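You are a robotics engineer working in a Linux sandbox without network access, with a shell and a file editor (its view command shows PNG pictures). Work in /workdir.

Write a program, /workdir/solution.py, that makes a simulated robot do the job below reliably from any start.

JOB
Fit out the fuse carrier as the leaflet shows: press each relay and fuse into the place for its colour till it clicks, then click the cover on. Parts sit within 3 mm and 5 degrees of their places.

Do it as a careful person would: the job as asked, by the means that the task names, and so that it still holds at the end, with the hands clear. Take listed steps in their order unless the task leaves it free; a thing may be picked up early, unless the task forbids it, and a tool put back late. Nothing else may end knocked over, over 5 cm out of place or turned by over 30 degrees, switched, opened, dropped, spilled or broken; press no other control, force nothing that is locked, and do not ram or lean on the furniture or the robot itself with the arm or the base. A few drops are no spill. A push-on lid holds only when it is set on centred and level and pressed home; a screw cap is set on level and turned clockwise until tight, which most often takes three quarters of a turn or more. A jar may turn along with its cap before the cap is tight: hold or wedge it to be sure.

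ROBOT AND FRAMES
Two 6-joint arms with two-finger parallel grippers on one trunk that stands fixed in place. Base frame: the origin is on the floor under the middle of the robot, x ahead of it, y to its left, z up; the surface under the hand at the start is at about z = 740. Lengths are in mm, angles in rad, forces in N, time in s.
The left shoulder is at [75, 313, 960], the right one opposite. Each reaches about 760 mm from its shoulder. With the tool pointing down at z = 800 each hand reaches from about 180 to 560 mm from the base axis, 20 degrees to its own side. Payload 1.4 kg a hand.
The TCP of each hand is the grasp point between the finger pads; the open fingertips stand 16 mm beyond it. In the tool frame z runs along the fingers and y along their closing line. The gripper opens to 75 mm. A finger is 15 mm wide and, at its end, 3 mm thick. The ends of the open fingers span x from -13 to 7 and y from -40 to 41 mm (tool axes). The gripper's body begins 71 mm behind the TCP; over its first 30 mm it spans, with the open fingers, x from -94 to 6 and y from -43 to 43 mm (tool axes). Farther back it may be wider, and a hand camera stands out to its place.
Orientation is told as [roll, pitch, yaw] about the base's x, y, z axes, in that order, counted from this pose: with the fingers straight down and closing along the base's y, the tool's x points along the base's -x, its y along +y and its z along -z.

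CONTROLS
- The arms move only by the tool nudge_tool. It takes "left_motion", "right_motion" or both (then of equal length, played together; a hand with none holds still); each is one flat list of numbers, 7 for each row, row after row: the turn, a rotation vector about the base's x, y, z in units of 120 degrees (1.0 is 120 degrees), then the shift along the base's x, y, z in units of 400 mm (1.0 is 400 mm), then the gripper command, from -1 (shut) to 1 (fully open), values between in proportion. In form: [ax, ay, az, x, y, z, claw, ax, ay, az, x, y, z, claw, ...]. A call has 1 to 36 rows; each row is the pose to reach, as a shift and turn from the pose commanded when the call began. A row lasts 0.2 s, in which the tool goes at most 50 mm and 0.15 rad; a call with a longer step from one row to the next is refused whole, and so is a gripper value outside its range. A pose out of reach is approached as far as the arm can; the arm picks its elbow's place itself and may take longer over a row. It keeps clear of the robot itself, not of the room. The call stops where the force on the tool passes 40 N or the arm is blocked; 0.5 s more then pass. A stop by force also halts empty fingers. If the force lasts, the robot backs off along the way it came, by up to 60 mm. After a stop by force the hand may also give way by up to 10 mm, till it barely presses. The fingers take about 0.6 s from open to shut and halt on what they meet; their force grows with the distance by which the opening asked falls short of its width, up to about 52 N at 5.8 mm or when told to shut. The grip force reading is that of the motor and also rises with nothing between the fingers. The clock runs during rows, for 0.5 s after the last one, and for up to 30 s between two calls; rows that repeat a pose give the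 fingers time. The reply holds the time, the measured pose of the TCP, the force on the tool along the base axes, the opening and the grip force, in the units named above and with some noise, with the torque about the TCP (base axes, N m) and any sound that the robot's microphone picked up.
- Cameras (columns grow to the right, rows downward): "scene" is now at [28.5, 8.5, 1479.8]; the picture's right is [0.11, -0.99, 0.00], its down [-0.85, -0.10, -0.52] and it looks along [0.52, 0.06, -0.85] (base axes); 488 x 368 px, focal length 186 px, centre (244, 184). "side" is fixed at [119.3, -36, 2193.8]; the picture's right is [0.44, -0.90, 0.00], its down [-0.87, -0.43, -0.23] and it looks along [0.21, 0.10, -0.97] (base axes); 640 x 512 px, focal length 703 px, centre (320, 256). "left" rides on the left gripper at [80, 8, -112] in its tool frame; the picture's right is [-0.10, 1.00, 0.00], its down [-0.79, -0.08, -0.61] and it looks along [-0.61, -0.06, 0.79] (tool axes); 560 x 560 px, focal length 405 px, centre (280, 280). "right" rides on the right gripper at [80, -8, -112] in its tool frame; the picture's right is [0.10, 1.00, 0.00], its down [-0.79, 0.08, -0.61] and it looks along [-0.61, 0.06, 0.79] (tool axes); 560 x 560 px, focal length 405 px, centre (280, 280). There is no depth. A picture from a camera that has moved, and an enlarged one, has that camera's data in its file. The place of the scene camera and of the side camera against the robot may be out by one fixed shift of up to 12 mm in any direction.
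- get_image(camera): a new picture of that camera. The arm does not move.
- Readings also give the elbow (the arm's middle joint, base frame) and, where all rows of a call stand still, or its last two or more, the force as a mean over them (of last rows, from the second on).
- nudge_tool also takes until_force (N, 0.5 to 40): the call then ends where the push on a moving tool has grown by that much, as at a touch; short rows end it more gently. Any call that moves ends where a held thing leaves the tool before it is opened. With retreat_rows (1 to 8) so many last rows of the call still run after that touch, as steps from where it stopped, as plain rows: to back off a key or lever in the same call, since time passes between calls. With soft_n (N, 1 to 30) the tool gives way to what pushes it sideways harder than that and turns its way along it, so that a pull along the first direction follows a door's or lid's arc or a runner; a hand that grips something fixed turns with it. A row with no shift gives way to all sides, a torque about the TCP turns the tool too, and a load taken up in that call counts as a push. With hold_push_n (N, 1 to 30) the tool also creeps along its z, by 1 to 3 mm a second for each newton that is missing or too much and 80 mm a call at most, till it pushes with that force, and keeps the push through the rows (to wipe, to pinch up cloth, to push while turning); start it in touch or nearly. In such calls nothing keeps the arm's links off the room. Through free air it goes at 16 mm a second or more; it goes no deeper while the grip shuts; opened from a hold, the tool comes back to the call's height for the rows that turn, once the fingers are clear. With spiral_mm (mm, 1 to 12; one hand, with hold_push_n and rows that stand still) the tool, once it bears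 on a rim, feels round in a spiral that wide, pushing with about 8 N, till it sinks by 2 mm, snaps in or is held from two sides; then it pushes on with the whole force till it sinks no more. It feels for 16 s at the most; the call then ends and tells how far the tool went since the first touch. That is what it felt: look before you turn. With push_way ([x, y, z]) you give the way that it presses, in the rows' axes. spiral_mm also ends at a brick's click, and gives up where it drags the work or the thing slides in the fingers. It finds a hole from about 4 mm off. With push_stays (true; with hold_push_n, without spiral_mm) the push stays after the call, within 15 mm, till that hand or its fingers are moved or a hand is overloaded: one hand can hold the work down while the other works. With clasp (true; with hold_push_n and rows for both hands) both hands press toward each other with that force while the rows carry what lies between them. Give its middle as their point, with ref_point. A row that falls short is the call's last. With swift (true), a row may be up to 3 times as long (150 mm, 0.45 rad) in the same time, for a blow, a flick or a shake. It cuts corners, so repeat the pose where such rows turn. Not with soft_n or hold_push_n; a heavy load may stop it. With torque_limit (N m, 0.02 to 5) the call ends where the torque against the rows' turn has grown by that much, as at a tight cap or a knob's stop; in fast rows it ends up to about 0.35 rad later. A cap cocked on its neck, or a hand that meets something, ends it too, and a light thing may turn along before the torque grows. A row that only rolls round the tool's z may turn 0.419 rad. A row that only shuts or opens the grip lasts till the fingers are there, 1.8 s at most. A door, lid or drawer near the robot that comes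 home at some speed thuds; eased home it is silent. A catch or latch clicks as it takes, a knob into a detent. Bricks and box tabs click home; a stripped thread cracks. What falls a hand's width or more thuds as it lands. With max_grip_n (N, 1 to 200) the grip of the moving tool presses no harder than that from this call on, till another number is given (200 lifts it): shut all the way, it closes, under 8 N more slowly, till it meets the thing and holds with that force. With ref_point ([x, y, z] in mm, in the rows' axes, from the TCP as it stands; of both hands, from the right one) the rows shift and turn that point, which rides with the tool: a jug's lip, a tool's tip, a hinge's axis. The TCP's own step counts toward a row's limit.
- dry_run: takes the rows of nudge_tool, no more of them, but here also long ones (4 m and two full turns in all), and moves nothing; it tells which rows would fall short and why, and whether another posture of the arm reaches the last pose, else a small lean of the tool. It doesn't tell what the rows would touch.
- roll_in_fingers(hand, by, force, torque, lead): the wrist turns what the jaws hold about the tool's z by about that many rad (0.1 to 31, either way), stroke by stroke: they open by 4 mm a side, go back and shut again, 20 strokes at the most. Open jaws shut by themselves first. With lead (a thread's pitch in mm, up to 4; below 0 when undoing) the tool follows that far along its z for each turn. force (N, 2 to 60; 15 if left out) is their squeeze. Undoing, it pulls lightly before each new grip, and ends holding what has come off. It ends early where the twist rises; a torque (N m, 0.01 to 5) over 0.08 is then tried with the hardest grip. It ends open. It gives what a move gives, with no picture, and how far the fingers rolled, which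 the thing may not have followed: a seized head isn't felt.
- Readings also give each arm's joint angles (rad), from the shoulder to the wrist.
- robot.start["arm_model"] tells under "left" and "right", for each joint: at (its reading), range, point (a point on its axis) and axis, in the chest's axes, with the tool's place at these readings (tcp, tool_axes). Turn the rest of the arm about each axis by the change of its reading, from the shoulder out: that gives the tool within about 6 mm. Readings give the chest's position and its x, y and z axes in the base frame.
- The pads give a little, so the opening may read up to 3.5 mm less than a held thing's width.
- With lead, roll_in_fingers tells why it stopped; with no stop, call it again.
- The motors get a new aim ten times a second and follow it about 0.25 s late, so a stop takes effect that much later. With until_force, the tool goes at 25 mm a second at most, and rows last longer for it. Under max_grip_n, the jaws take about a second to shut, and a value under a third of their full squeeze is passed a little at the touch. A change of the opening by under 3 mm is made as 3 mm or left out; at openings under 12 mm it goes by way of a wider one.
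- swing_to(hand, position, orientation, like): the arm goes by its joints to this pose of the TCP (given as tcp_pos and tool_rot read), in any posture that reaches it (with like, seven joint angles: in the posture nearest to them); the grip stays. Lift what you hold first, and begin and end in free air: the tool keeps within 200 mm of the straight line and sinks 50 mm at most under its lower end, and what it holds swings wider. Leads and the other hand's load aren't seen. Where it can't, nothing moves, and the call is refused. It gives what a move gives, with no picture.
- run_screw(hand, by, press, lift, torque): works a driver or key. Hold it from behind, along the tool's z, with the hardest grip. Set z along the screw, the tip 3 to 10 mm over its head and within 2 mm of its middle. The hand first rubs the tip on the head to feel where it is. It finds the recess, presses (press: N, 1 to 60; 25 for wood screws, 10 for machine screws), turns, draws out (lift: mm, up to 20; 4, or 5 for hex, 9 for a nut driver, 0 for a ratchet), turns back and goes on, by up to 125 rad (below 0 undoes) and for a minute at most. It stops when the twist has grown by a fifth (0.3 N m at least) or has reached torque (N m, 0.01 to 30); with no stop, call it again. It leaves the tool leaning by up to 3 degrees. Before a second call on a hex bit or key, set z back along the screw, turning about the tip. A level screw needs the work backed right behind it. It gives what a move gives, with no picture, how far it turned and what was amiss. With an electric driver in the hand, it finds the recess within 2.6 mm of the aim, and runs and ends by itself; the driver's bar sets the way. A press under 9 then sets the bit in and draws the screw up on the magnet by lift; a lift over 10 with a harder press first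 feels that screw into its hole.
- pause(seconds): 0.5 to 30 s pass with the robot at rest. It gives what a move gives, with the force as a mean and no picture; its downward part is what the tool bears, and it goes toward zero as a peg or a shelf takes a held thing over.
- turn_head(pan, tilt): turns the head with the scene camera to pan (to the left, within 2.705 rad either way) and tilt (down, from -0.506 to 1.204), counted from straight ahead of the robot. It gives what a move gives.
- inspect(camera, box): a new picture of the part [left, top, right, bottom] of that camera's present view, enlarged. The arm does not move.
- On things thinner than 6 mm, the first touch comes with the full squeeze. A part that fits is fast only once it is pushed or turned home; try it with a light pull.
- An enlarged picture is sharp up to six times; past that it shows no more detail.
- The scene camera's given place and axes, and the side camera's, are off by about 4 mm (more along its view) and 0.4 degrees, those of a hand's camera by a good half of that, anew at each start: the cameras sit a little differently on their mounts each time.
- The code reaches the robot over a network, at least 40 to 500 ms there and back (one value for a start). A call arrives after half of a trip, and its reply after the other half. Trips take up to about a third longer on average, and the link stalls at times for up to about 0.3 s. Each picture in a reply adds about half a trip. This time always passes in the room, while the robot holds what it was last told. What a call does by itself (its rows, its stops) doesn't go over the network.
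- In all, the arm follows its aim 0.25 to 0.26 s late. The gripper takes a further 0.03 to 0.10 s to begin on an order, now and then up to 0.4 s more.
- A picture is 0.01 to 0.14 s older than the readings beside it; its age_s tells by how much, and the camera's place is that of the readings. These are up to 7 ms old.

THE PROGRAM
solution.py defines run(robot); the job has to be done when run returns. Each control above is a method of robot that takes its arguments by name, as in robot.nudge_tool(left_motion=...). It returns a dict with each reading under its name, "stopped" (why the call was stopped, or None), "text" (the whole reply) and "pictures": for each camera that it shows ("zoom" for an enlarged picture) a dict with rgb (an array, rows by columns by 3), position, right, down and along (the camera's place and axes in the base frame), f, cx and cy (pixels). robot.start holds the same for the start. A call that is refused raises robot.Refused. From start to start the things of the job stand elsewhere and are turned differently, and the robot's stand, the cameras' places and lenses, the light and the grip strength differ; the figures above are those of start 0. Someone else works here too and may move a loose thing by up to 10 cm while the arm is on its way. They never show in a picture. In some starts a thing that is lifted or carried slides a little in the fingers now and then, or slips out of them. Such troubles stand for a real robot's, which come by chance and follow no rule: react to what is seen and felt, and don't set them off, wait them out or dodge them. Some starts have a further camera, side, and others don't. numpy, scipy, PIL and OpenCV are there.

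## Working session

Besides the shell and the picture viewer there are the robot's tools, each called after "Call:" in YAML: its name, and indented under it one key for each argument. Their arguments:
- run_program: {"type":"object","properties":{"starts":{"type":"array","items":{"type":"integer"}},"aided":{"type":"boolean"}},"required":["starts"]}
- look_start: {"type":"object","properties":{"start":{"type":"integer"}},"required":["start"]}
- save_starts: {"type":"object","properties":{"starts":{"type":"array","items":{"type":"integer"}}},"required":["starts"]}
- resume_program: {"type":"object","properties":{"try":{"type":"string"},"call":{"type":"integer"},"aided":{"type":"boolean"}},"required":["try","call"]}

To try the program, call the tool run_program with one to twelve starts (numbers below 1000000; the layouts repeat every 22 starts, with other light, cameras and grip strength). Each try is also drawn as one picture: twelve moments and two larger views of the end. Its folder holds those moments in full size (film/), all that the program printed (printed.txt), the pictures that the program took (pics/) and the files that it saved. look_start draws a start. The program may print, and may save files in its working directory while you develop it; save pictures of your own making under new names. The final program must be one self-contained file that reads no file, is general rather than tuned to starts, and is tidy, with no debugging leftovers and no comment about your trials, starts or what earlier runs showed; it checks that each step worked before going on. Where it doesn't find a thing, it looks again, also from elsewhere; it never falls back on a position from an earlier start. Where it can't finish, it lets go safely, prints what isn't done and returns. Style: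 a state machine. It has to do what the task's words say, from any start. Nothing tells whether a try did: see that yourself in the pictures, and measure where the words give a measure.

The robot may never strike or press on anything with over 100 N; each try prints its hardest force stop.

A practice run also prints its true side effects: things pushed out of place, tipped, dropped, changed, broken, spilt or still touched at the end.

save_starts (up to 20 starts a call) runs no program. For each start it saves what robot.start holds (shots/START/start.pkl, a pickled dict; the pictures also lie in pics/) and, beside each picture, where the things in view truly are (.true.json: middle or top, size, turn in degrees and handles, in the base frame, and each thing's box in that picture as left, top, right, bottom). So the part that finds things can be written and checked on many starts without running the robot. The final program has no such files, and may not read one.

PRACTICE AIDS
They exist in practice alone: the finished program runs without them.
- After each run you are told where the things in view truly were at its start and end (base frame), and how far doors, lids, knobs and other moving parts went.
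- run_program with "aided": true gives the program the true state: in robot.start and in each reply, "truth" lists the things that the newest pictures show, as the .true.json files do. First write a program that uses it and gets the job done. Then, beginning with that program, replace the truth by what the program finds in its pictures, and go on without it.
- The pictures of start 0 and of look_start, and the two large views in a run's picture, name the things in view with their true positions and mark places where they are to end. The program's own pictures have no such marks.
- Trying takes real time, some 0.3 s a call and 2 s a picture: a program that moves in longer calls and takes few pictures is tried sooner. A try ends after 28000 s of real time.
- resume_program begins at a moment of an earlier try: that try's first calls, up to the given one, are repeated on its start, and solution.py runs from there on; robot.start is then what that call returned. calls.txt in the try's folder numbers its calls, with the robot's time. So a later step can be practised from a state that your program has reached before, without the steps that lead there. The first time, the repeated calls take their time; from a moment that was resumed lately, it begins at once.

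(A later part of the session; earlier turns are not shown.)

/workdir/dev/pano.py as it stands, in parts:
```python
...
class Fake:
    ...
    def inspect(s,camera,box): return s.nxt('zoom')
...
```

```bash
cd /workdir && grep -n "def " src/k_planner.py; sed -n '/def touch/,$p' src/k_planner.py; cat dev/spot.py; cat dev/harness.py
```

```text
11:    def __init__(self, shape, tools):
23:    def of(arm):
28:    def usual(shape):
43:def load_skin(arm):
47:def backed(tool, distance=STANDOFF):
51:def raised(tool, height):
55:def short_of(tool, shape, distance=STANDOFF):
60:def cheapest(costs, surcharge, most=400, batch=16):
74:def crowding(room, ample=5.0):
79:def nearby(solids, points):
83:def screening(arm, tools, points, screens):
101:    def __init__(self, rig, scene):
106:    def room(self, arm, joints, width, obstacles, load=None, caution=1.0):
117:    def path(self, arm, goal):
121:        def lifted(joints, height):
127:        def shortfall(stops):
150:    def vantage(self, arm, point, distances, liking):
163:    def lookout(self, arm, tool, thing):
170:    def seatings(self, arm, grips, socket):
186:    def steps_to_go(self, socket):
206:    def pick(self, thing, steps, frame=None, most=400):
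218:            def surcharge(some):
235:    def put_down(self, arm, steps):
270:        def surcharge(some):
286:    def handover(self, giver, wanted):
317:            def surcharge(some):
331:    def touch(self, thing, frames, obstacles, points, force=0.0, suits=None):
349:            def surcharge(some):
363:    def stroke(self, thing, way, far, obstacles, attempt):
373:        def pads_down(turned):   # only the pads' ends have the friction to drag with
376:        def leaning_over(turned):
379:        def facing(turned):   # the fingers' back edge is slanted and would push the thing aside
386:    def way_out(self, thing, spots):
399:    def drag(self, thing, steps):
    def touch(self, thing, frames, obstacles, points, force=0.0, suits=None):
        """How shut fingertips can be at one of these points and go along with a thing through these poses.

        `suits` tells which turns of the tool will do. Unless they bear down, the fingers begin clear of the thing.
        """
        spot, yaw, lean, roll = grid(range(len(points)), np.arange(-40, 41, 10) * DEG, np.arange(0, 73, 4) * DEG,
                                     np.arange(-105, 106, 15) * DEG)
        body = thing.solids()[0].corners
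        screens = nearby(obstacles[:-1], body)
        best = None, np.inf
        for arm in self.rig.arms:
            turned = turn(2, heading(thing.middle - arm.base) + yaw) @ turn(1, -lean) @ turn(2, roll) @ POINTING_DOWN
            ends = place(turned, corners((-3, 6), (-2.5, 2.5), FINGERTIP[2]))
            bearing = np.exp(ends[..., 2:].min(1, keepdims=True) - ends[..., 2:])
            tools = shift(points[spot] - (ends * bearing).sum(1) / bearing.sum(1)) @ turned
            joints = arm.joints_for(np.array(frames)[:, None] @ inverse(thing.frame) @ tools)
            costs = arm.awkwardness(joints).mean(0) + lean ** 2 + 0.1 * abs(roll) + 0.05 * spot

            def surcharge(some):
                room = 3 * clearance([] if force else thing.solids(), place(tools[some], arm.hand.skin(0))).min(1) - 4
                for postures in joints[:, some]:
                    clear = room > 0
                    room[clear] = np.minimum(room[clear],
                                             self.room(arm, postures[clear], 0, obstacles, caution=0.4) + 1)
                return crowding(room, 8) + 2 * screening(arm, backed(tools[some]), body, screens)

            costs = np.where((costs < best[1]) & (suits is None or suits(turned[:, :3, :3])), costs, np.inf)
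            index, cost = cheapest(costs, surcharge, 800, 32)
            if cost < best[1]:
                best = Reach(arm, inverse(thing.frame) @ tools[index], 0.0, frames[-1], force), cost
        return best[0]

    def stroke(self, thing, way, far, obstacles, attempt):
        """How shut fingertips can slide a thing: by friction on its top, hooked over its far edge, or from behind."""
        frames = shift(np.outer(np.linspace(0, far + 12, far // 12 + 2), way)) @ thing.frame   # the arm trails its aim
        solids, force = thing.solids(), 3 + 3 * WEIGHTS[thing.shape]
        line = thing.middle - np.outer(np.arange(200), way)
        edge = np.flatnonzero(solids[0].distance(line) < 0).max()
        hook = vectors(*line[edge + 7, :2], solids[0].corners[:, 2].max() - 1)
        line[:, 2] = min(solid.corners[:, 2].min() for solid in solids) + (4 if thing.shape is FUSE else 9)
        behind = line[np.flatnonzero(clearance(solids, line) < 6).max(initial=0)::7][:3]

        def pads_down(turned):   # only the pads' ends have the friction to drag with
            return (abs(unit(thing.frame[:3, :3] @ np.round(thing.frame[2, :3])) @ turned)[:, :2] < 0.52).all(1)

        def leaning_over(turned):
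            return (turned[:, 2, 2] > -0.85) & (unit(turned[:, :2, 2]) @ way[:2] < -0.8)

        def facing(turned):   # the fingers' back edge is slanted and would push the thing aside
            return (way @ turned)[:, 0] > -0.4

        methods = [(thing.top_spots(), force, pads_down), (hook[None], 2.0, leaning_over), (behind, 0.0, facing)]
        reaches = (self.touch(thing, frames, obstacles, *method) for method in methods[::-1 if attempt % 2 else 1])
        return next(filter(None, reaches), None)

    def way_out(self, thing, spots):
        """How far a thing would have to slide from each of these spots, round the others, to lie free and near."""
        cell, corner = 10.0, WORK_AREA.min(0)
        xs, ys = (np.arange(0, span, cell) for span in np.ptp(WORK_AREA[:, :2], axis=0))
        cells = corner + vectors(*np.meshgrid(xs, ys, indexing="ij"), 3)
        gaps = clearance(self.scene.solids(thing), cells, 110) - min(0.6 * thing.shape.radius, 65)
        away = np.min([length((cells - arm.base)[..., :2]) for arm in self.rig.arms], 0)
        toll = cell * (20 * np.exp(-np.maximum(gaps, 0) / 6) + np.exp((away - 680) / 30))
        to_go = np.where((gaps > 35) & (away < 540), 0, 1e4)
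        for _ in range(60):
            to_go = np.minimum(to_go, grey_erosion(to_go, structure=-cell * np.hypot(*np.mgrid[-1:2, -1:2])) + toll)
        return map_coordinates(to_go, (spots - corner)[:, :2].T / cell, order=1, mode="nearest")

    def drag(self, thing, steps):
        """How to slide a thing with the fingertips to where it can be picked up, or at least nearer to there."""
        solids, obstacles = self.scene.solids(thing), self.scene.obstacles(thing)
        points = place(thing.frame, LOAD_SKIN[thing.shape])
        tight = min(clearance(solids, points).min() - 1.5, 2)
        angle, far = grid(np.arange(24) * np.pi / 12, (20, 40, 80, 130))
        ways = vectors(np.cos(angle), np.sin(angle))
        moves = ways * far[:, None]
        gaps = clearance(solids, points + (np.linspace(0, 1, 12)[:, None, None] * moves)[..., None, :]).min(-1)
        to_go = self.way_out(thing, thing.middle + np.vstack([moves, np.zeros(3)]))
        costs = to_go[:-1] / 100 + abs(far - 40) / 200 - gaps[-1] / 40 + 3 * (gaps.min(0) < tight)
        futile = [way for spot, way in self.drags if length(spot - thing.middle) < 10]
        costs += sum(np.exp(8 * (ways @ way - 1)) for way in futile[1:])
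        fallback = None
        for rank, index in enumerate(k for k in np.argsort(costs) if to_go[k] < to_go[-1] + 5):
            if fallback and rank >= 14:
                break
            reach = self.stroke(thing, ways[index], far[index], obstacles, len(futile))
            if reach and self.pick(thing, steps, shift(moves[index]) @ thing.frame, 60)[0]:
                return reach
            fallback = fallback or reach
        return fallback
"""spot.py RUN x y z radius first last out [scene|hand]: crops round a point from a run's own pictures"""
import sys,glob,json,os,cv2,numpy as np
run=sys.argv[1]; P=np.array(sys.argv[2:5],float); R=float(sys.argv[5]); a,b=int(sys.argv[6]),int(sys.argv[7]); only=sys.argv[9] if len(sys.argv)>9 else None
ims=[]; last=None
for f in sorted(glob.glob(f'/workdir/runs/{run}/pics/*.json'),key=lambda f:int(os.path.basename(f).split('_')[0])):
    n=int(os.path.basename(f).split('_')[0])
    if not a<=n<=b or 'true' in f or 'side' in f: continue
    j=json.load(open(f)); head=j['position'][2]>1400
    if 'scene' in f: last=None; continue
    if only and head!=(only=='scene'): continue
    d=P-j['position']; z=d@j['along']
    if z<20: continue
    im=cv2.imread(f[:-4]+'png'); u=np.array([j['cx']-.5+j['f']*(d@j['right'])/z,j['cy']-.5+j['f']*(d@j['down'])/z]); r=R*j['f']/z
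    m=.25*r if head else 0
    if not (m<u[0]<im.shape[1]-m and m<u[1]<im.shape[0]-m): continue
    if head and last and n-last<8 and j['f']<900: continue
    last=n if head else None
    k=100/r; c=cv2.warpAffine(im,np.column_stack([np.eye(2)*k,100-u*k]),(200,200),flags=cv2.INTER_CUBIC)
    c=(255*(c/255.)**.65).astype('u1'); cv2.putText(c,str(n),(3,16),0,.55,(255,0,255),2); ims.append(c)
print(len(ims)); ims=ims[:40]
while len(ims)%8: ims.append(ims[0]*0)
cv2.imwrite(sys.argv[8],np.vstack([np.hstack(ims[i:i+8]) for i in range(0,len(ims),8)]))
import pickle as _pk, time as _time, os as _os
np.set_printoptions(precision=2, suppress=True, linewidth=250)
_LOG = open('log.txt', 'w'); _N = [0]; _T0 = _time.time(); _CALLS = [0]; _TRUTH = [None]
_os.makedirs('views', exist_ok=True)
def trace(*w):
    if w and isinstance(w[0], str) and w[0] == 'view':
        v, rig = w[1:]; _N[0] += 1; v.n = _N[0]
        d = dict(v.__dict__); d['rgb'] = cv2.imencode('.png', np.clip(v.rgb[..., ::-1]*.8, 0, 255).round().astype(np.uint8), [cv2.IMWRITE_PNG_COMPRESSION, 1])[1]
        if v.free is not None: d['free'] = cv2.imencode('.png', v.free)[1]
        d['arms'] = {a.name: dict(joints=a.joints, drift=a.drift, tool=a.tool, width=a.width, hold=a.hold, mount=a.mount) for a in rig.arms}
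        d['gain'] = 1.25; d['truth'] = _TRUTH[0]; d['call'] = _CALLS[0]
        _pk.dump(d, open(f'views/{_N[0]:04d}.pkl', 'wb')); return
    s = ' '.join(f'{x:.2f}' if isinstance(x, (float, np.floating)) else ' '.join(str(x).split()) if isinstance(x, np.ndarray) else str(x) for x in w)
    print(f'c{_CALLS[0]} v{_N[0]} {_time.time()-_T0:.0f}s {s}', file=_LOG, flush=True)
_call = Rig.call
def _logged(self, control, **k):
    _CALLS[0] += 1
    r = _call(self, control, **k)
    _TRUTH[0] = r.get('truth', _TRUTH[0])
    x = [l for l in r['text'].split('\n') if not l.startswith(('left_', 'right_', 't:', 'chest', 'head', 'right joints', 'left joints', 'stopped in', 'stops so far'))]
    if x and control not in ('inspect', 'get_image'): trace('  TEXT', ' | '.join(x)[:300])
    return r
Rig.call = _logged

import traceback as _tb, gzip as _gz, types as _ty
_os.makedirs('states', exist_ok=True)
_MOVES = open('moves.pkl', 'wb')
_send = Rig.send
def _sent(self, arm, aims, **k):
    q0, a0, parts = arm.joints, arm.aim, None
    r = _send(self, arm, aims, **k)
    _pk.dump(dict(call=_CALLS[0], arm=arm.name, q0=q0, aim0=a0, aims=np.array(aims), q1=arm.joints, stopped=r, parts=parts, force=arm.force, torque=arm.torque, width=arm.width, opening=arm.opening, t=self.reply['t'], goal=getattr(arm, 'goal', None)), _MOVES); _MOVES.flush()
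    arm.goal = None
    return r
Rig.send = _sent
_follow = Rig.follow
def _followed(self, arm, path, *a, **k):
    arm.goal = np.atleast_2d(path)[-1]
    return _follow(self, arm, path, *a, **k)
Rig.follow = _followed
SNAP
_trace = trace
def trace(*w):
    if w and isinstance(w[0], str) and w[0] == 'STATE' and JOB.calibrated:
        save_job(f'states/{_CALLS[0]:04d}_{w[1]}.pkl', JOB, globals())
        w += (f't={JOB.rig.reply["t"]:.0f}',)
    if w and isinstance(w[0], str) and w[0] == 'SETBACK' and not isinstance(w[1], Setback): _trace('CRASH', _tb.format_exc())
    _trace(*w)

def resumed(robot, path):
    job = load_job(path, robot, globals()); globals()['JOB'] = job
    name = _os.path.basename(path)[:-4]
    _CALLS[0] = int(name[:4]); job.state = State[name[5:]]
    _TRUTH[0] = robot.start.get('truth')
    return job

def finish_job(job):
    try: job.run()
    except Exception:
        trace('CRASH', _tb.format_exc()); raise

def run(robot):
    job = Job(robot); globals()['JOB'] = job
    finish_job(job)
```

```bash
cd /workdir && cat runs/049_start148/printed.txt; ls runs/049_start148; ls runs/049_start148/pics | grep -E '^(100[0-9]|10[1-4][0-9])_.*png' | tr '\n' ' '; echo; sed -n '880,1100p' runs/049_start148/calls.txt | awk '{printf "%s:%s:%s ", $1,$2,substr($4,1,3)}'; cat dev/only.py; cat dev/mid.py; cat dev/inject.py
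```

```text
Done: all relays and fuses and the cover are home.
Setbacks on the way: F4: the thing isn't where it was.
calls.txt
film
film.png
pics
printed.txt
solution.py
1001_scene.png 1002_zoom.png 1003_zoom.png 1004_zoom.png 1005_zoom.png 1006_zoom.png 1007_zoom.png 1008_zoom.png 1009_zoom.png 1010_zoom.png 1011_zoom.png 1012_zoom.png 1013_zoom.png 1014_zoom.png 1015_zoom.png 1016_zoom.png 1019_zoom.png 1031_scene.png 1032_zoom.png 1033_zoom.png 1034_zoom.png 1035_zoom.png 1036_zoom.png 1037_zoom.png 1038_zoom.png 1039_zoom.png 1040_zoom.png 1041_zoom.png 1042_zoom.png 1043_zoom.png 1044_zoom.png 1045_zoom.png 1046_zoom.png 1049_zoom.png 
880:1457.3:nud 881:1459.9:nud 882:1460.2:ins 883:1469.0:nud 884:1470.0:swi 885:1475.7:nud 886:1476.7:swi 887:1477.0:ins 888:1477.5:ins 889:1479.5:nud 890:1479.8:ins 891:1482.0:nud 892:1483.2:nud 893:1484.6:nud 894:1485.9:nud 895:1487.0:nud 896:1489.9:nud 897:1494.0:nud 898:1495.0:swi 899:1495.3:ins 900:1497.9:nud 901:1498.9:swi 902:1501.1:nud 903:1501.5:ins 904:1502.0:get 905:1504.1:nud 906:1505.7:nud 907:1507.7:nud 908:1508.0:ins 909:1508.5:get 910:1510.4:nud 911:1511.8:nud 912:1513.5:nud 913:1515.7:nud 914:1517.5:nud 915:1517.8:ins 916:1518.3:get 917:1520.4:nud 918:1521.8:nud 919:1523.5:nud 920:1525.7:nud 921:1527.7:nud 922:1528.0:ins 923:1528.6:get 924:1530.6:nud 925:1532.2:nud 926:1533.5:nud 927:1536.1:nud 928:1538.1:nud 929:1538.4:ins 930:1538.9:get 931:1541.0:nud 932:1542.2:nud 933:1543.8:nud 934:1546.0:nud 935:1548.8:nud 936:1550.9:nud 937:1551.2:ins 938:1551.7:get 939:1554.0:nud 940:1555.4:nud 941:1556.8:nud 942:1558.6:nud 943:1561.5:nud 944:1566.7:nud 945:1568.2:nud 946:1570.6:nud 947:1570.9:get 948:1571.5:ins 949:1577.8:nud 950:1578.8:swi 951:1579.1:get 952:1579.5:ins 953:1580.0:ins 954:1580.5:ins 955:1581.0:ins 956:1581.5:ins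 957:1582.0:ins 958:1582.5:ins 959:1583.0:ins 960:1583.5:ins 961:1584.0:ins 962:1584.5:ins 963:1584.9:ins 964:1585.5:ins 965:1585.9:ins 966:1586.4:ins 967:1595.4:nud 968:1596.4:swi 969:1596.7:ins 970:1599.4:nud 971:1601.0:nud 972:1602.6:nud 973:1604.2:nud 974:1606.3:nud 975:1610.1:nud 976:1613.9:nud 977:1617.9:nud 978:1620.5:nud 979:1627.0:nud 980:1628.0:swi 981:1628.3:get 982:1628.7:ins 983:1629.2:ins 984:1629.7:ins 985:1630.2:ins 986:1630.8:ins 987:1631.3:ins 988:1631.8:ins 989:1632.3:ins 990:1632.7:ins 991:1633.2:ins 992:1633.7:ins 993:1634.2:ins 994:1634.7:ins 995:1635.2:ins 996:1635.7:ins 997:1648.4:nud 998:1649.5:swi 999:1649.8:ins 1000:1652.2:nud 1001:1654.2:nud 1002:1657.8:nud 1003:1661.1:nud 1004:1663.7:nud 1005:1669.8:nud 1006:1670.7:swi 1007:1671.0:get 1008:1671.5:ins 1009:1672.0:ins 1010:1672.5:ins 1011:1673.0:ins 1012:1673.4:ins 1013:1673.9:ins 1014:1674.4:ins 1015:1674.9:ins 1016:1675.4:ins 1017:1675.9:ins 1018:1676.4:ins 1019:1676.9:ins 1020:1677.4:ins 1021:1677.9:ins 1022:1678.4:ins 1023:1687.5:nud 1024:1688.5:swi 1025:1688.8:ins 1026:1691.2:nud 1027:1692.7:nud 1028:1694.7:nud 1029:1698.6:nud 1030:1701.8:nud 1031:1704.2:nud 1032:1709.6:nud 1033:1710.6:swi 1034:1710.9:get 1035:1711.4:ins 1036:1711.8:ins 1037:1712.3:ins 1038:1712.8:ins 1039:1713.3:ins 1040:1713.8:ins 1041:1714.3:ins 1042:1714.8:ins 1043:1715.3:ins 1044:1715.8:ins 1045:1716.3:ins 1046:1716.8:ins 1047:1717.3:ins 1048:1717.8:ins 1049:1718.3:ins 1050:1725.7:nud 1051:1726.7:swi 1052:1727.0:ins 1053:1729.4:nud 1054:1731.0:nud 1055:1732.6:nud 1056:1734.2:nud 1057:1736.2:nud 1058:1737.5:nud 1059:1740.1:nud 1060:1740.4:ins 1061:1744.2:nud 1062:1745.2:swi 1063:1747.4:nud 1064:1749.6:nud 1065:1750.8:nud 1066:1753.2:nud 1067:1759.7:nud 1068:1760.7:swi 1069:1766.2:nud 1070:1767.2:swi 1071:1767.5:ins 1072:1770.0:nud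 1073:1772.0:nud 1074:1773.6:nud 1075:1774.8:nud 1076:1777.4:nud 1077:1777.7:ins 1078:1784.1:nud 1079:1785.1:swi 1080:1792.1:nud 1081:1793.1:swi 1082:1793.4:ins 1083:1793.9:ins 1084:1796.1:nud 1085:1797.7:nud 1086:1799.1:nud 1087:1799.4:ins 1088:1802.0:nud 1089:1803.4:nud 1090:1805.0:nud 1091:1806.2:nud 1092:1807.4:nud 1093:1810.2:nud 1094:1813.7:nud 1095:1814.7:swi 1096:1815.0:ins 1097:1819.9:nud 1098:1820.9:swi 1099:1823.2:nud 1100:1823.4:ins _read = Job.read_leaflet
def _only(self):
    s = _read(self)
    self.scene.sockets = [k for k in self.scene.sockets if k.name in ONLY]
    return s
Job.read_leaflet = _only
MOST_EFFORT = 110
MOST_EFFORT = 130
_set_in, _dropped = Job.set_in, set()
def _dropping(self):
    rng = np.random.default_rng(int(abs(self.scene.carrier[1, 3]) * 100) + len(_dropped))
    if self.socket.name not in _dropped and self.socket.shape is not COVER:
        _dropped.add(self.socket.name)
        if rng.random() < (0.7 if self.socket.colour == 'black' else 0.35):
            arm = self.holder
            self.park(self.rig.other(arm))
            tool = self.scene.carrier @ self.reach.frame @ inverse(arm.hold)
            self.travel(arm, arm.joints_for(shift(np.r_[rng.normal(0, 12, 2), rng.uniform(45, 70)]) @ tool))
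            self.rig.set_opening(arm, arm.spread + 8); self.rig.set_opening(arm, 0.0)
            raise Setback('INJECTED')
    return _set_in(self)
Job.set_in = _dropping
```

```bash
cd /workdir && cat > solution.py <<'E'
def run(robot):
    print(robot.start["text"])
    r = robot.inspect(camera="scene", box=[200,100,362,222])
E
```

```text
(no output)
```

Call:
resume_program:
  try: "049_start148"
  call: 976
  aided: true

```text
start 148: the program ran to its end; ended at 1614 s after 1 calls; force stops 0; side effects: relay is still touched; picture: runs/050_start148/film.png
truly, at the start (base frame, mm): blade fuse middle [666.0, 364.0, 744.0], turned -20.0 degrees; blade fuse middle [367.0, 202.0, 744.0], turned -162.0 degrees; blade fuse middle [453.0, 49.0, 744.0], turned -127.0 degrees; blade fuse middle [384.0, -41.0, 744.0], turned -176.0 degrees; blade fuse middle [633.0, -43.0, 747.0], turned -1.0 degrees; blade fuse middle [334.0, 61.0, 744.0], turned -25.0 degrees; blade fuse middle [522.0, 187.0, 749.0], turned 89.0 degrees; blade fuse middle [674.0, 39.0, 744.0], turned -129.0 degrees; relay middle [579.0, -388.0, 758.0], turned 2.0 degrees; relay middle [406.0, -114.0, 752.0], turned -144.0 degrees; relay middle [403.0, -334.0, 752.0], turned -72.0 degrees; relay middle [425.0, 151.0, 752.0], turned -173.0 degrees; fuse cover middle [760.0, -352.0, 773.0], turned 74.0 degrees; relay rack middle [553.0, -268.0, 750.0], turned -59.0 degrees; fuse rack middle [525.0, 296.0, 750.0], turned -91.0 degrees
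truly, at the end (base frame, mm): blade fuse middle [518.0, -16.0, 785.0], turned -91.0 degrees; blade fuse middle [520.0, 96.0, 785.0], turned 89.0 degrees; blade fuse middle [519.0, 68.0, 785.0], turned 89.0 degrees; blade fuse middle [519.0, 40.0, 785.0], turned 89.0 degrees; blade fuse middle [518.0, 12.0, 785.0], turned -91.0 degrees; blade fuse middle [520.0, 124.0, 785.0], turned -91.0 degrees; blade fuse middle [517.0, -44.0, 785.0], turned -91.0 degrees; blade fuse middle [670.0, 32.0, 744.0], turned -126.0 degrees; relay middle [569.0, -5.0, 792.0], turned 89.0 degrees; relay middle [572.0, 53.0, 789.0], turned 88.0 degrees; relay middle [573.0, 109.0, 789.0], turned 88.0 degrees; relay middle [569.0, -59.0, 789.0], turned 89.0 degrees; fuse cover middle [760.0, -352.0, 773.0], turned 74.0 degrees; leaflet middle [837.0, 41.0, 873.0], turned -83.0 degrees; fuse rack middle [525.0, 296.0, 750.0], turned -91.0 degrees; relay rack middle [553.0, -268.0, 750.0], turned -59.0 degrees
t: 1613.9
left_tcp_pos: [132.8, 488.0, 1022.1]
left_tool_rot: [0.005, -0.239, 1.197]
left_contact_force: [0.9, 0.8, 0.7]
left_ft_torque: [0.0, -0.03, -0.03]
left_width: 16.9
left_gripper_force: 0.0
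left_joint angles: [-1.196, -0.304, 0.0, 1.899, 1.307, 1.578, 0.0]
left_elbow: [39.1, 244.9, 1212.2]
right_tcp_pos: [663.1, 50.7, 797.2]
right_tool_rot: [-1.072, -0.499, 2.278]
right_contact_force: [17.5, 21.6, -9.5]
right_ft_torque: [-0.29, -0.16, -1.3]
right_width: 0.0
right_gripper_force: 41.5
right_joint angles: [0.48, 1.237, 0.0, 1.089, -0.272, 1.136, -1.23]
right_elbow: [299.0, -175.2, 1047.2]
right joints allow a turn about the tool's z of: [3.316, -0.698]
chest position: [0.4, 0.5, 960.0]
chest axes: [[1.0, 0.0, -0.0006], [0.0, 1.0, -0.0006], [0.0006, 0.0006, 1.0]]
head pan, tilt: [-0.002, 1.0]
```

```bash
cd /workdir && cat > solution.py <<'E'
def run(robot):
    print([l for l in robot.start["text"].split("\n") if not l.startswith(("left","chest","head"))])
E
```

```text
(no output)
```

Call:
resume_program:
  try: "049_start148"
  call: 975
  aided: true

```text
start 148: the program ran to its end; ended at 1610 s after 0 calls; force stops 0; side effects: relay is still touched; picture: runs/051_start148/film.png
truly, at the start (base frame, mm): blade fuse middle [666.0, 364.0, 744.0], turned -20.0 degrees; blade fuse middle [367.0, 202.0, 744.0], turned -162.0 degrees; blade fuse middle [453.0, 49.0, 744.0], turned -127.0 degrees; blade fuse middle [384.0, -41.0, 744.0], turned -176.0 degrees; blade fuse middle [633.0, -43.0, 747.0], turned -1.0 degrees; blade fuse middle [334.0, 61.0, 744.0], turned -25.0 degrees; blade fuse middle [522.0, 187.0, 749.0], turned 89.0 degrees; blade fuse middle [674.0, 39.0, 744.0], turned -129.0 degrees; relay middle [579.0, -388.0, 758.0], turned 2.0 degrees; relay middle [406.0, -114.0, 752.0], turned -144.0 degrees; relay middle [403.0, -334.0, 752.0], turned -72.0 degrees; relay middle [425.0, 151.0, 752.0],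 turned -173.0 degrees; fuse cover middle [760.0, -352.0, 773.0], turned 74.0 degrees; relay rack middle [553.0, -268.0, 750.0], turned -59.0 degrees; fuse rack middle [525.0, 296.0, 750.0], turned -91.0 degrees
truly, at the end (base frame, mm): blade fuse middle [518.0, -16.0, 785.0], turned -91.0 degrees; blade fuse middle [520.0, 96.0, 785.0], turned 89.0 degrees; blade fuse middle [519.0, 68.0, 785.0], turned 89.0 degrees; blade fuse middle [519.0, 40.0, 785.0], turned 89.0 degrees; blade fuse middle [518.0, 12.0, 785.0], turned -91.0 degrees; blade fuse middle [520.0, 124.0, 785.0], turned -91.0 degrees; blade fuse middle [517.0, -44.0, 785.0], turned -91.0 degrees; blade fuse middle [670.0, 32.0, 744.0], turned -126.0 degrees; relay middle [569.0, -4.0, 791.0], turned 89.0 degrees; relay middle [572.0, 53.0, 789.0], turned 88.0 degrees; relay middle [573.0, 109.0, 789.0], turned 88.0 degrees; relay middle [569.0, -59.0, 789.0], turned 89.0 degrees; fuse cover middle [760.0, -352.0, 773.0], turned 74.0 degrees; leaflet middle [837.0, 41.0, 873.0], turned -83.0 degrees; fuse rack middle [525.0, 296.0, 750.0], turned -91.0 degrees; relay rack middle [553.0, -268.0, 750.0], turned -59.0 degrees
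['t: 1610.1', 'right_tcp_pos: [663.5, 51.9, 793.1]', 'right_tool_rot: [-1.033, -0.522, 2.253]', 'right_contact_force: [12.0, 15.5, -5.4]', 'right_ft_torque: [-0.38, 0.07, -0.97]', 'right_width: 0.0', 'right_gripper_force: 41.5', 'right_joint angles: [0.482, 1.255, 0.0, 1.04, -0.211, 1.136, -1.213]', 'right_elbow: [300.0, -175.2, 1042.2]', "right joints allow a turn about the tool's z of: [3.316, -0.698]"]
```

```bash
cd /workdir && sed -n 1,285p src/k_planner.py; cat src/g_hand.py
```

```text
# ----------------------------------------------------------------- planning

HALF_TURNS = np.array([np.eye(4), turn(2, np.pi)])   # every part fits either way round
STANDOFF = 32.0   # how far short of its goal a hand stops to look
SIDE_GRIP = (58 * DEG, 215 * DEG)   # grips that leave a part's top free for the other hand


class Grips:
    """Ways to hold a thing, each as the tool's pose in the thing's frame."""

    def __init__(self, shape, tools):
        self.shape, self.tools = shape, tools
        self.axis = np.abs(tools[:, :3, 1]).argmax(1)   # along which the fingers close
        self.width = (shape.high - shape.low)[self.axis]
        self.angle = np.arctan2(tools[:, 2, 0], -tools[:, 2, 2])   # 0 straight from the top
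        self.from_top = (self.angle > -57 * DEG) & (self.angle < 42 * DEG)
        self.from_side = (self.angle - SIDE_GRIP[0]) % (2 * np.pi) < SIDE_GRIP[1] - SIDE_GRIP[0]
        pad = corners(np.arange(-9, 7.1, 1.0), 0, np.arange(1.5, 15.6, 1.0))
        pad = pad[FINGER[0].distance(pad + EY) < 0.01]
        self.bite = (shape.body.distance(place(tools, pad)) < 0).mean(1)   # the pad's share that bears

    @staticmethod
    def of(arm):
        """The one grip that a hand has on its part."""
        return Grips(arm.part.shape, inverse(arm.hold)[None])

    @staticmethod
    def usual(shape):
        angles = np.arange(-66, 31, 6) if shape is COVER else np.arange(-180, 180, 7.5)
        depths = {FUSE: (3.2, 1.8, 0), RELAY: (1, -3), COVER: (6, 2)}[shape]
        quarter, angle, depth = grid(np.arange(4) * np.pi / 2, angles * DEG, depths)
        spot = shape.middle - vectors(z=2.5 * np.sin(angle) ** 2)
        if shape is COVER:   # a hand that has to lean far takes the handle by its near end
            spot = shape.middle - vectors(x=16 * np.cos(quarter) ** 2 * (angle < -57 * DEG))
        return Grips(shape, turn(2, quarter) @ shift(spot) @ turn(1, angle) @ POINTING_DOWN
                     @ shift(vectors(z=depth) - FINGERTIP))


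GRIPS = {shape: Grips.usual(shape) for shape in (FUSE, RELAY, COVER)}
LOAD_SKIN = {shape: np.vstack([skin(piece, 30 if shape is COVER else 12) for piece in shape.pieces]) for shape in GRIPS}


def load_skin(arm):
    return place(arm.hold, LOAD_SKIN[arm.part.shape]) if arm.part else None


def backed(tool, distance=STANDOFF):
    return tool @ shift(-distance * EZ)


def raised(tool, height):
    return shift(vectors(z=height)) @ tool


def short_of(tool, shape, distance=STANDOFF):
    """Where a hand stops on its way to a grip: back along its fingers, and as far above the cover's long handle."""
    return raised(backed(tool, distance), distance * (1 + tool[..., 2, 2]) * (shape is COVER))


def cheapest(costs, surcharge, most=400, batch=16):
    """The index with the least cost once a slow surcharge is added, and that cost; None if there is none."""
    order = np.argsort(costs)[:min(most, np.isfinite(costs).sum())]
    best = None, np.inf
    for first in range(0, len(order), batch):
        chosen = order[first:first + batch]
        if costs[chosen[0]] > best[1] - 0.02:
            break
        totals = costs[chosen] + surcharge(chosen)
        if totals.min() < best[1]:
            best = chosen[totals.argmin()], totals.min()
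    return best


def crowding(room, ample=5.0):
    """A cost for little room; infinite for none."""
    return np.where(room > 0, np.maximum(1 - room / ample, 0) ** 2, np.inf)


def nearby(solids, points):
    return [solid for solid in solids if solid.distance(points).min() < 120]


def screening(arm, tools, points, screens):
    """A cost, from 0 to 1, for points that the hand's camera doesn't see at each pose of the tool."""
    return hidden_by(screens, points, place(tools, arm.mount[None, :3, 3])).mean(1) ** 2


@dataclass
class Reach:
    """A planned pose of one hand on a thing."""
    arm: Arm
    grip: np.ndarray   # the tool's pose in the thing's frame
    opening: float
    frame: np.ndarray = None   # where the thing is to be, if not where it is now
    force: float = 0.0         # with which shut fingertips bear down to slide it


class Planner:
    """Finds grips, postures and paths that are in reach and clear of everything."""

    def __init__(self, rig, scene):
        self.rig, self.scene = rig, scene
        self.random = np.random.default_rng(0)
        self.drags = []   # where each drag so far began, and its way

    def room(self, arm, joints, width, obstacles, load=None, caution=1.0):
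        """The room to spare between an arm and the obstacles, for each posture."""
        frames = arm.frames_at(joints)
        hand = arm.hand.skin(width)
        margins = caution * (np.minimum(0.07 * (FINGERTIP[2] - hand[:, 2]), 10) + 0.5)
        rooms = [clearance(obstacles, place(frames[-1], hand)) - margins]
        rooms += [clearance(obstacles, place(frame, points)) - 8 for frame, points in zip(frames[2:], LINK_SKINS)]
        if load is not None:
            rooms.append(clearance(obstacles, place(frames[-1], load)) - 1)
        return np.concatenate(rooms, -1).min(-1)

    def path(self, arm, goal):
        """A joint path through free air."""
        obstacles = self.scene.obstacles() + self.rig.other(arm).solids(loaded=True)

        def lifted(joints, height):
            tool = arm.tool_at(joints)
            inward = unit((arm.base - tool[:3, 3]) * (1, 1, 0))
            joints = arm.joints_for(shift((EZ + 0.2 * inward) * height) @ tool)
            return np.clip(joints, JOINT_LOW + 0.05, JOINT_HIGH - 0.05)

        def shortfall(stops):
            parts = [np.linspace(a, b, int(np.abs(b - a).max() / 0.05) + 2) for a, b in zip(stops, stops[1:])]
            joints = np.vstack(parts)
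            room = self.room(arm, joints, arm.width, obstacles, load_skin(arm))
            way = np.r_[0, np.cumsum(length(np.diff(forward(arm.stand, joints)[:, :3, 3], axis=0)))]
            return (np.minimum(np.minimum(room[0] + 0.2 * way, room[-1] + 0.2 * (way[-1] - way)) - 4, 18) - room).max()

        ends = np.array([arm.joints, goal])
        routes = [[]] + [[lifted(end, height) for end, height in zip(ends, heights) if height]
                         for heights in ((0, 60), (60, 0), (60, 60), (130, 130))]
        routes += [[lifted(ends[0], 60 * (k % 2)), ends.mean(0) + self.random.normal((0, -0.4, 0.2, 0, 0, 0), 0.3),
                    lifted(goal, 60 * (k // 2 % 2))] for k in range(24)]
        best = np.inf, None
        for route in routes:
            route = [np.clip(stop, JOINT_LOW + 0.02, JOINT_HIGH - 0.02) for stop in route] + [goal]
            best = min(best, (shortfall([arm.joints] + route), route), key=lambda pair: pair[0])
            if best[0] <= 0:
                break
        trace("  path", arm.name, len(best[1]), best[0])
        if best[0] > 10:
            raise Setback("no clear path")
        return best[1]

    def vantage(self, arm, point, distances, liking):
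        """A posture in which the hand's camera sees a point past the fingers; `liking` rates joints and sight lines."""
        count = 1500
        yaw, pitch, roll = self.random.uniform((-2.0, -0.8, -0.7), (2.0, 0.6, 0.7), (count, 3)).T
        turned = turn(2, heading(point - arm.base) + yaw) @ turn(1, pitch) @ turn(0, roll) @ POINTING_DOWN
        sights = place(turned, unit(np.array([-0.33, 0, 0.95])))
        eyes = point - sights * self.random.uniform(*distances, (count, 1))
        joints = arm.joints_for(shift(eyes - place(turned, arm.mount[:3, 3])) @ turned)
        obstacles = self.scene.obstacles() + self.rig.other(arm).solids()
        index, _ = cheapest(0.3 * arm.awkwardness(joints) - liking(joints, sights),
                            lambda some: crowding(self.room(arm, joints[some], arm.width, obstacles) - 24))
        return None if index is None else joints[index]

    def lookout(self, arm, tool, thing):
        """The posture in which a hand stops to look at a thing: short of it, and high enough to see past the others."""
        tools = raised(short_of(tool, thing.shape), np.array([0, 25, 50, 80]))
        joints = arm.joints_for(tools)
        costs = screening(arm, tools, thing.solids()[0].corners, self.scene.solids(thing)) + (0, 0.2, 0.25, 0.3)
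        return joints[np.argmin(costs + (joint_room(joints) < -0.02))]

    def seatings(self, arm, grips, socket):
        """For each grip, the cost of pressing the part home with it, and the seat's pose that goes with that."""
        seats = socket.seat @ HALF_TURNS
        costs = np.full((2, len(grips.tools)), np.inf)
        obstacles = self.scene.obstacles(socket) if socket.shape is not COVER else NEAR_TRUNK + [
            solid for leaflet in self.scene.all_of(LEAFLET) for solid in leaflet.solids()]
        for seat, cost in zip(seats, costs):
            tools = self.scene.carrier @ seat @ grips.tools
            joints = arm.joints_for(tools)
            rough = (2 * arm.awkwardness(joints) + arm.awkwardness(arm.joints_for(raised(tools, 50))) + 1 - grips.bite
                     + grips.angle ** 2 + 0.3 * (grips.width > 50))
            for width in set(grips.width):
                some = np.isfinite(rough) & grips.from_top & (grips.width == width) & (joints[:, 2] > ELBOW_BEND + 0.4)
                cost[some] = rough[some] + crowding(self.room(arm, joints[some], width + 8, obstacles))
        return costs.min(0), seats[costs.argmin(0)]

    def steps_to_go(self, socket):
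        """For each arm and usual grip, about how many more holds it takes to seat the part."""
        grips = GRIPS[socket.shape]
        seatings = {arm: self.seatings(arm, grips, socket)[0] for arm in self.rig.arms}
        crosswise = {arm: np.array([costs[grips.axis != axis].min() for axis in (0, 1)])[grips.axis]
                     for arm, costs in seatings.items()}
        steps = {}
        for arm in self.rig.arms:
            taken = crosswise[self.rig.other(arm)]
            options = [0.3 * seatings[arm], np.where(np.isfinite(np.minimum(taken, crosswise[arm])), 3.0, 5.0)]
            if socket.shape is not COVER:
                options.append(np.where(grips.from_side, np.minimum(1 + 0.2 * taken, 3), np.inf)
                               + np.maximum(80 * DEG - abs(grips.angle), 0))
            if socket.shape is RELAY:
                options.append(np.where(grips.from_top, 2.5, np.inf))
            tried = sum((grips.axis == held.axis) * np.exp(8 * np.cos(grips.angle - held.angle) - 8)
                        for holder, held in socket.dead_ends[1:] if holder is arm)
            steps[arm] = np.min(options, 0) + tried
        return steps

    def pick(self, thing, steps, frame=None, most=400):
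        """The best way to pick a thing up where it lies, or at a given pose, and its cost."""
        grips, frame = GRIPS[thing.shape], thing.frame if frame is None else frame
        obstacles = self.scene.obstacles(thing)
        ground = [obstacles.pop()] + thing.shape.solids(frame)[1:] * (thing.shape is COVER)
        tools, body = frame @ grips.tools, place(frame, thing.shape.body.corners)
        standoffs = short_of(tools, thing.shape)
        screens = nearby(obstacles, body)
        best = None, np.inf
        for arm, gap in itertools.product(self.rig.arms, (6.0, 3.0)):
            joints, before = arm.joints_for(tools), arm.joints_for(standoffs)

            def surcharge(some):
                out = 3 * screening(arm, standoffs[some], body, screens)
                for width in set(grips.width[some]):
                    same = grips.width[some] == width
                    at, off, opening = joints[some[same]], before[some[same]], width + 2 * gap
                    out[same] += (1.5 * crowding(self.room(arm, np.array([at, off]), opening, obstacles).min(0))
                                  + crowding(self.room(arm, at, opening, ground) + 0.5, 0.5))
                return out

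            costs = (steps[arm] + 0.6 * (arm.awkwardness(joints) + arm.awkwardness(before)) + 0.4 * (gap < 5)
                     + 0.2 / np.maximum(grips.bite, 1e-3) + 2 * (1 + tools[:, 2, 2]))
            costs[(grips.bite < 0.15) | (tools[:, 2, 2] > -0.38)] = np.inf
            index, cost = cheapest(np.where(costs < best[1], costs, np.inf), surcharge, most)
            if cost < best[1]:
                best = Reach(arm, grips.tools[index], grips.width[index] + 2 * gap), cost
        return best

    def put_down(self, arm, steps):
        """A free spot on the table for the held thing, from where it can be picked up best; None if there is none."""
        thing, grips = arm.part, GRIPS[arm.part.shape]
        shape, scene = thing.shape, self.scene
        spots = corners(np.arange(230, 700, 22), np.arange(-560, 561, 22), scene.table)
        ring = place(turn(2, np.arange(8) * np.pi / 4), 60 * EX)
        free = clearance(scene.solids(), spots + 3 * EZ, 80)
        keep = (free > min(shape.radius + 8, 65)) & scene.bare(spots) & (
            scene.bare(spots[:, None] + ring) | (clearance(scene.solids(), spots[:, None] + ring, 80) < 70)).all(1)
        if not keep.any():
            return None
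        rests = np.array([rest @ half for rest in RESTS.get(shape, [np.eye(4)]) for half in HALF_TURNS])
        rests = rests[(rests @ inverse(arm.hold))[:, 2, 2] < (0 if shape is COVER else -0.45)]
        count = 9000
        spot, rest = self.random.choice(np.flatnonzero(keep), count), self.random.choice(rests, count)
        frames = shape.resting(shift(spots[spot]) @ turn(2, self.random.uniform(0, 2 * np.pi, count)) @ rest
                               @ shift(-shape.middle), scene.table)
        tools = frames @ inverse(arm.hold)
        joints = arm.joints_for(tools)
        costs = (arm.awkwardness(joints) + arm.awkwardness(arm.joints_for(raised(tools, STANDOFF))) - free[spot] / 100
                 + length(spots[spot] - (350, 0, scene.table)) / 800
                 + 1.2 * (shape is FUSE) * (abs(rest[:, 2, 0]) < 0.9))
        onward = np.full(count, 9.0)
        for picker in self.rig.arms:
            square = (np.abs(np.sin(2 * grips.angle)) < 0.01) | (grips.angle < 0) & grips.from_top
            order = np.argsort(np.where(square, steps[picker] - 0.01 * grips.bite, np.inf))[:square.sum()]
            _, firsts = np.unique(grips.tools[order, :3, :3].round(2) + 0.0, axis=0, return_index=True)
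            for index in order[firsts]:
                tools = frames @ grips.tools[index]
                steep = tools[:, 2, 2] < np.where(rest[:, 2, 2] > 0.9, -0.55, -0.75)
                some = np.isfinite(costs) & steep & (onward > steps[picker][index])
                effort = steps[picker][index] + picker.awkwardness(picker.joints_for(tools[some]))
                onward[some] = np.minimum(onward[some], effort)
        solids = scene.solids()

        def surcharge(some):
            return (crowding(self.room(arm, joints[some], arm.width + 14, solids + NEAR_TRUNK), 15)
                    + crowding(self.room(arm, joints[some], arm.width, scene.obstacles()[-1:]) + 3, 1)
                    + crowding(clearance(solids, place(frames[some], LOAD_SKIN[shape])).min(1) - 8, 25))

        options = []
        while len(options) < 8 and (choice := cheapest(costs + onward, surcharge, 3000, 64))[0] is not None:
            index, cost = choice
            excess = min(self.pick(thing, steps, frames[index], 100)[1], 9) - onward[index]
            trace("  put down", cost, onward[index], excess)
            options.append((cost + excess, index))
            if excess < 1.3:
                break
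            costs[length(spots[spot] - spots[spot[index]]) < 50] = np.inf
        return frames[min(options)[1]] if options else None

# ---------------------------------------------------------- the hand's bulk

FINGER_CORNER = np.array([7.0, 0.0, 14.2])   # the fingertip's corner on the camera's side
FINGERTIP = np.array([1.5, 0.0, 16.0])       # the middle of the fingers' ends
TOWARD_FINGERTIPS = turn(1, -30 * DEG)       # axes whose z is the camera's line of sight to them


def slabs(*sections):
    """A body through rectangles across the tool, each given as z, x from, x to, y from, y to."""
    return Solid.around(np.vstack([corners((x0, x1), (y0, y1), z) for z, x0, x1, y0, y1 in sections]))


def skin(solid, spacing):
    """Points spread over a body's surface."""
    points = [solid.corners]
    for triangle in solid.corners[ConvexHull(solid.corners).simplices]:
        a, b = grid(*[np.linspace(0, 1, int(2 * cdist(triangle, triangle).max() / spacing) + 2)] * 2)
        points.append((np.column_stack([a, b, 1 - a - b]) @ triangle)[a + b < 1.001])
    points = np.vstack(points)
    kept = []
    while len(points):
        kept.append(points[0])
        points = points[length(points - points[0]) > spacing * (0.4 if len(kept) < len(solid.corners) else 0.8)]
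    return np.array(kept)


FINGER = [slabs((16, -4, 7, 0, 3), (-4, -27, 7, 0, 7)),
          slabs((-4, -27, 7, 0, 7), (-55, -94, 7, 0, 23), (-71, -94, 7, 0, 25))]
PALM = [slabs((-64, -94, 6, -45, 45), (-102, -94, 6, -45, 45)),
        slabs((-102, -78, -10, -34, 34), (-195, -78, -10, -34, 34))]
LINKS = [Solid.block(42, 45, -45, UPPER_ARM + 42), Solid.around(corners((-90, 35), (-38, 38), (-35, FOREARM + 35))),
         Solid.block(45, 36, -32, WRIST + 32)]
FINGER_SKIN = np.vstack([skin(FINGER[0], 6), skin(FINGER[1], 17)])
LINK_SKINS = [skin(link, 60) for link in LINKS[1:]]
OTHER_FINGER = np.diag([1.0, -1.0, 1.0, 1.0])


class Hand:
    """The gripper with its camera, in the tool frame."""

    def __init__(self, mount):
        camera = Solid.block(14, 14, -24, 4).at(mount)
        stick = Solid.around(np.vstack([CUBE * 5 + place(mount, -12 * EZ), CUBE * 5 + (-15, 0, -115)]))
        self.fixed = PALM + [camera, stick]
        self.fixed_skin = np.vstack([skin(solid, spacing) for solid, spacing in zip(self.fixed, (30, 40, 18, 20))])

    def solids(self, width, tool):
        return [piece.at(tool @ side @ shift(EY * width / 2)) for side in (np.eye(4), OTHER_FINGER)
                for piece in FINGER] + [solid.at(tool) for solid in self.fixed]

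    def skin(self, width):
        finger = FINGER_SKIN + EY * width / 2
        return np.vstack([finger, finger * (1, -1, 1), self.fixed_skin])
```

Call:
resume_program:
  try: "049_start148"
  call: 974
  aided: true

```text
start 148: the program ran to its end; ended at 1606 s after 0 calls; force stops 0; side effects: none; picture: runs/052_start148/film.png
truly, at the start (base frame, mm): blade fuse middle [666.0, 364.0, 744.0], turned -20.0 degrees; blade fuse middle [367.0, 202.0, 744.0], turned -162.0 degrees; blade fuse middle [453.0, 49.0, 744.0], turned -127.0 degrees; blade fuse middle [384.0, -41.0, 744.0], turned -176.0 degrees; blade fuse middle [633.0, -43.0, 747.0], turned -1.0 degrees; blade fuse middle [334.0, 61.0, 744.0], turned -25.0 degrees; blade fuse middle [522.0, 187.0, 749.0], turned 89.0 degrees; blade fuse middle [674.0, 39.0, 744.0], turned -129.0 degrees; relay middle [579.0, -388.0, 758.0], turned 2.0 degrees; relay middle [406.0, -114.0, 752.0], turned -144.0 degrees; relay middle [403.0, -334.0, 752.0], turned -72.0 degrees; relay middle [425.0, 151.0, 752.0], turned -173.0 degrees; fuse cover middle [760.0, -352.0, 773.0], turned 74.0 degrees; relay rack middle [553.0, -268.0, 750.0], turned -59.0 degrees; fuse rack middle [525.0, 296.0, 750.0], turned -91.0 degrees
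truly, at the end (base frame, mm): blade fuse middle [518.0, -16.0, 785.0], turned -91.0 degrees; blade fuse middle [520.0, 96.0, 785.0], turned 89.0 degrees; blade fuse middle [519.0, 68.0, 785.0], turned 89.0 degrees; blade fuse middle [519.0, 40.0, 785.0], turned 89.0 degrees; blade fuse middle [518.0, 12.0, 785.0], turned -91.0 degrees; blade fuse middle [520.0, 124.0, 785.0], turned -91.0 degrees; blade fuse middle [517.0, -44.0, 785.0], turned -91.0 degrees; blade fuse middle [674.0, 39.0, 744.0], turned -129.0 degrees; relay middle [571.0, -3.0, 789.0], turned 89.0 degrees; relay middle [572.0, 53.0, 789.0], turned 88.0 degrees; relay middle [573.0, 109.0, 789.0], turned 88.0 degrees; relay middle [569.0, -59.0, 789.0], turned 89.0 degrees; fuse cover middle [760.0, -352.0, 773.0], turned 74.0 degrees; leaflet middle [837.0, 41.0, 873.0], turned -83.0 degrees; fuse rack middle [525.0, 296.0, 750.0], turned -91.0 degrees; relay rack middle [553.0, -268.0, 750.0], turned -59.0 degrees
['t: 1606.3', 'right_tcp_pos: [667.8, 65.8, 778.8]', 'right_tool_rot: [-0.911, -0.541, 2.142]', 'right_contact_force: [-2.2, -2.5, -0.6]', 'right_ft_torque: [0.03, -0.03, -0.01]', 'right_width: 0.0', 'right_gripper_force: 41.5', 'right_joint angles: [0.51, 1.374, 0.0, 0.768, 0.03, 1.199, -1.164]', 'right_elbow: [303.0, -164.2, 1012.2]', "right joints allow a turn about the tool's z of: [0.524, -0.873]"]
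```

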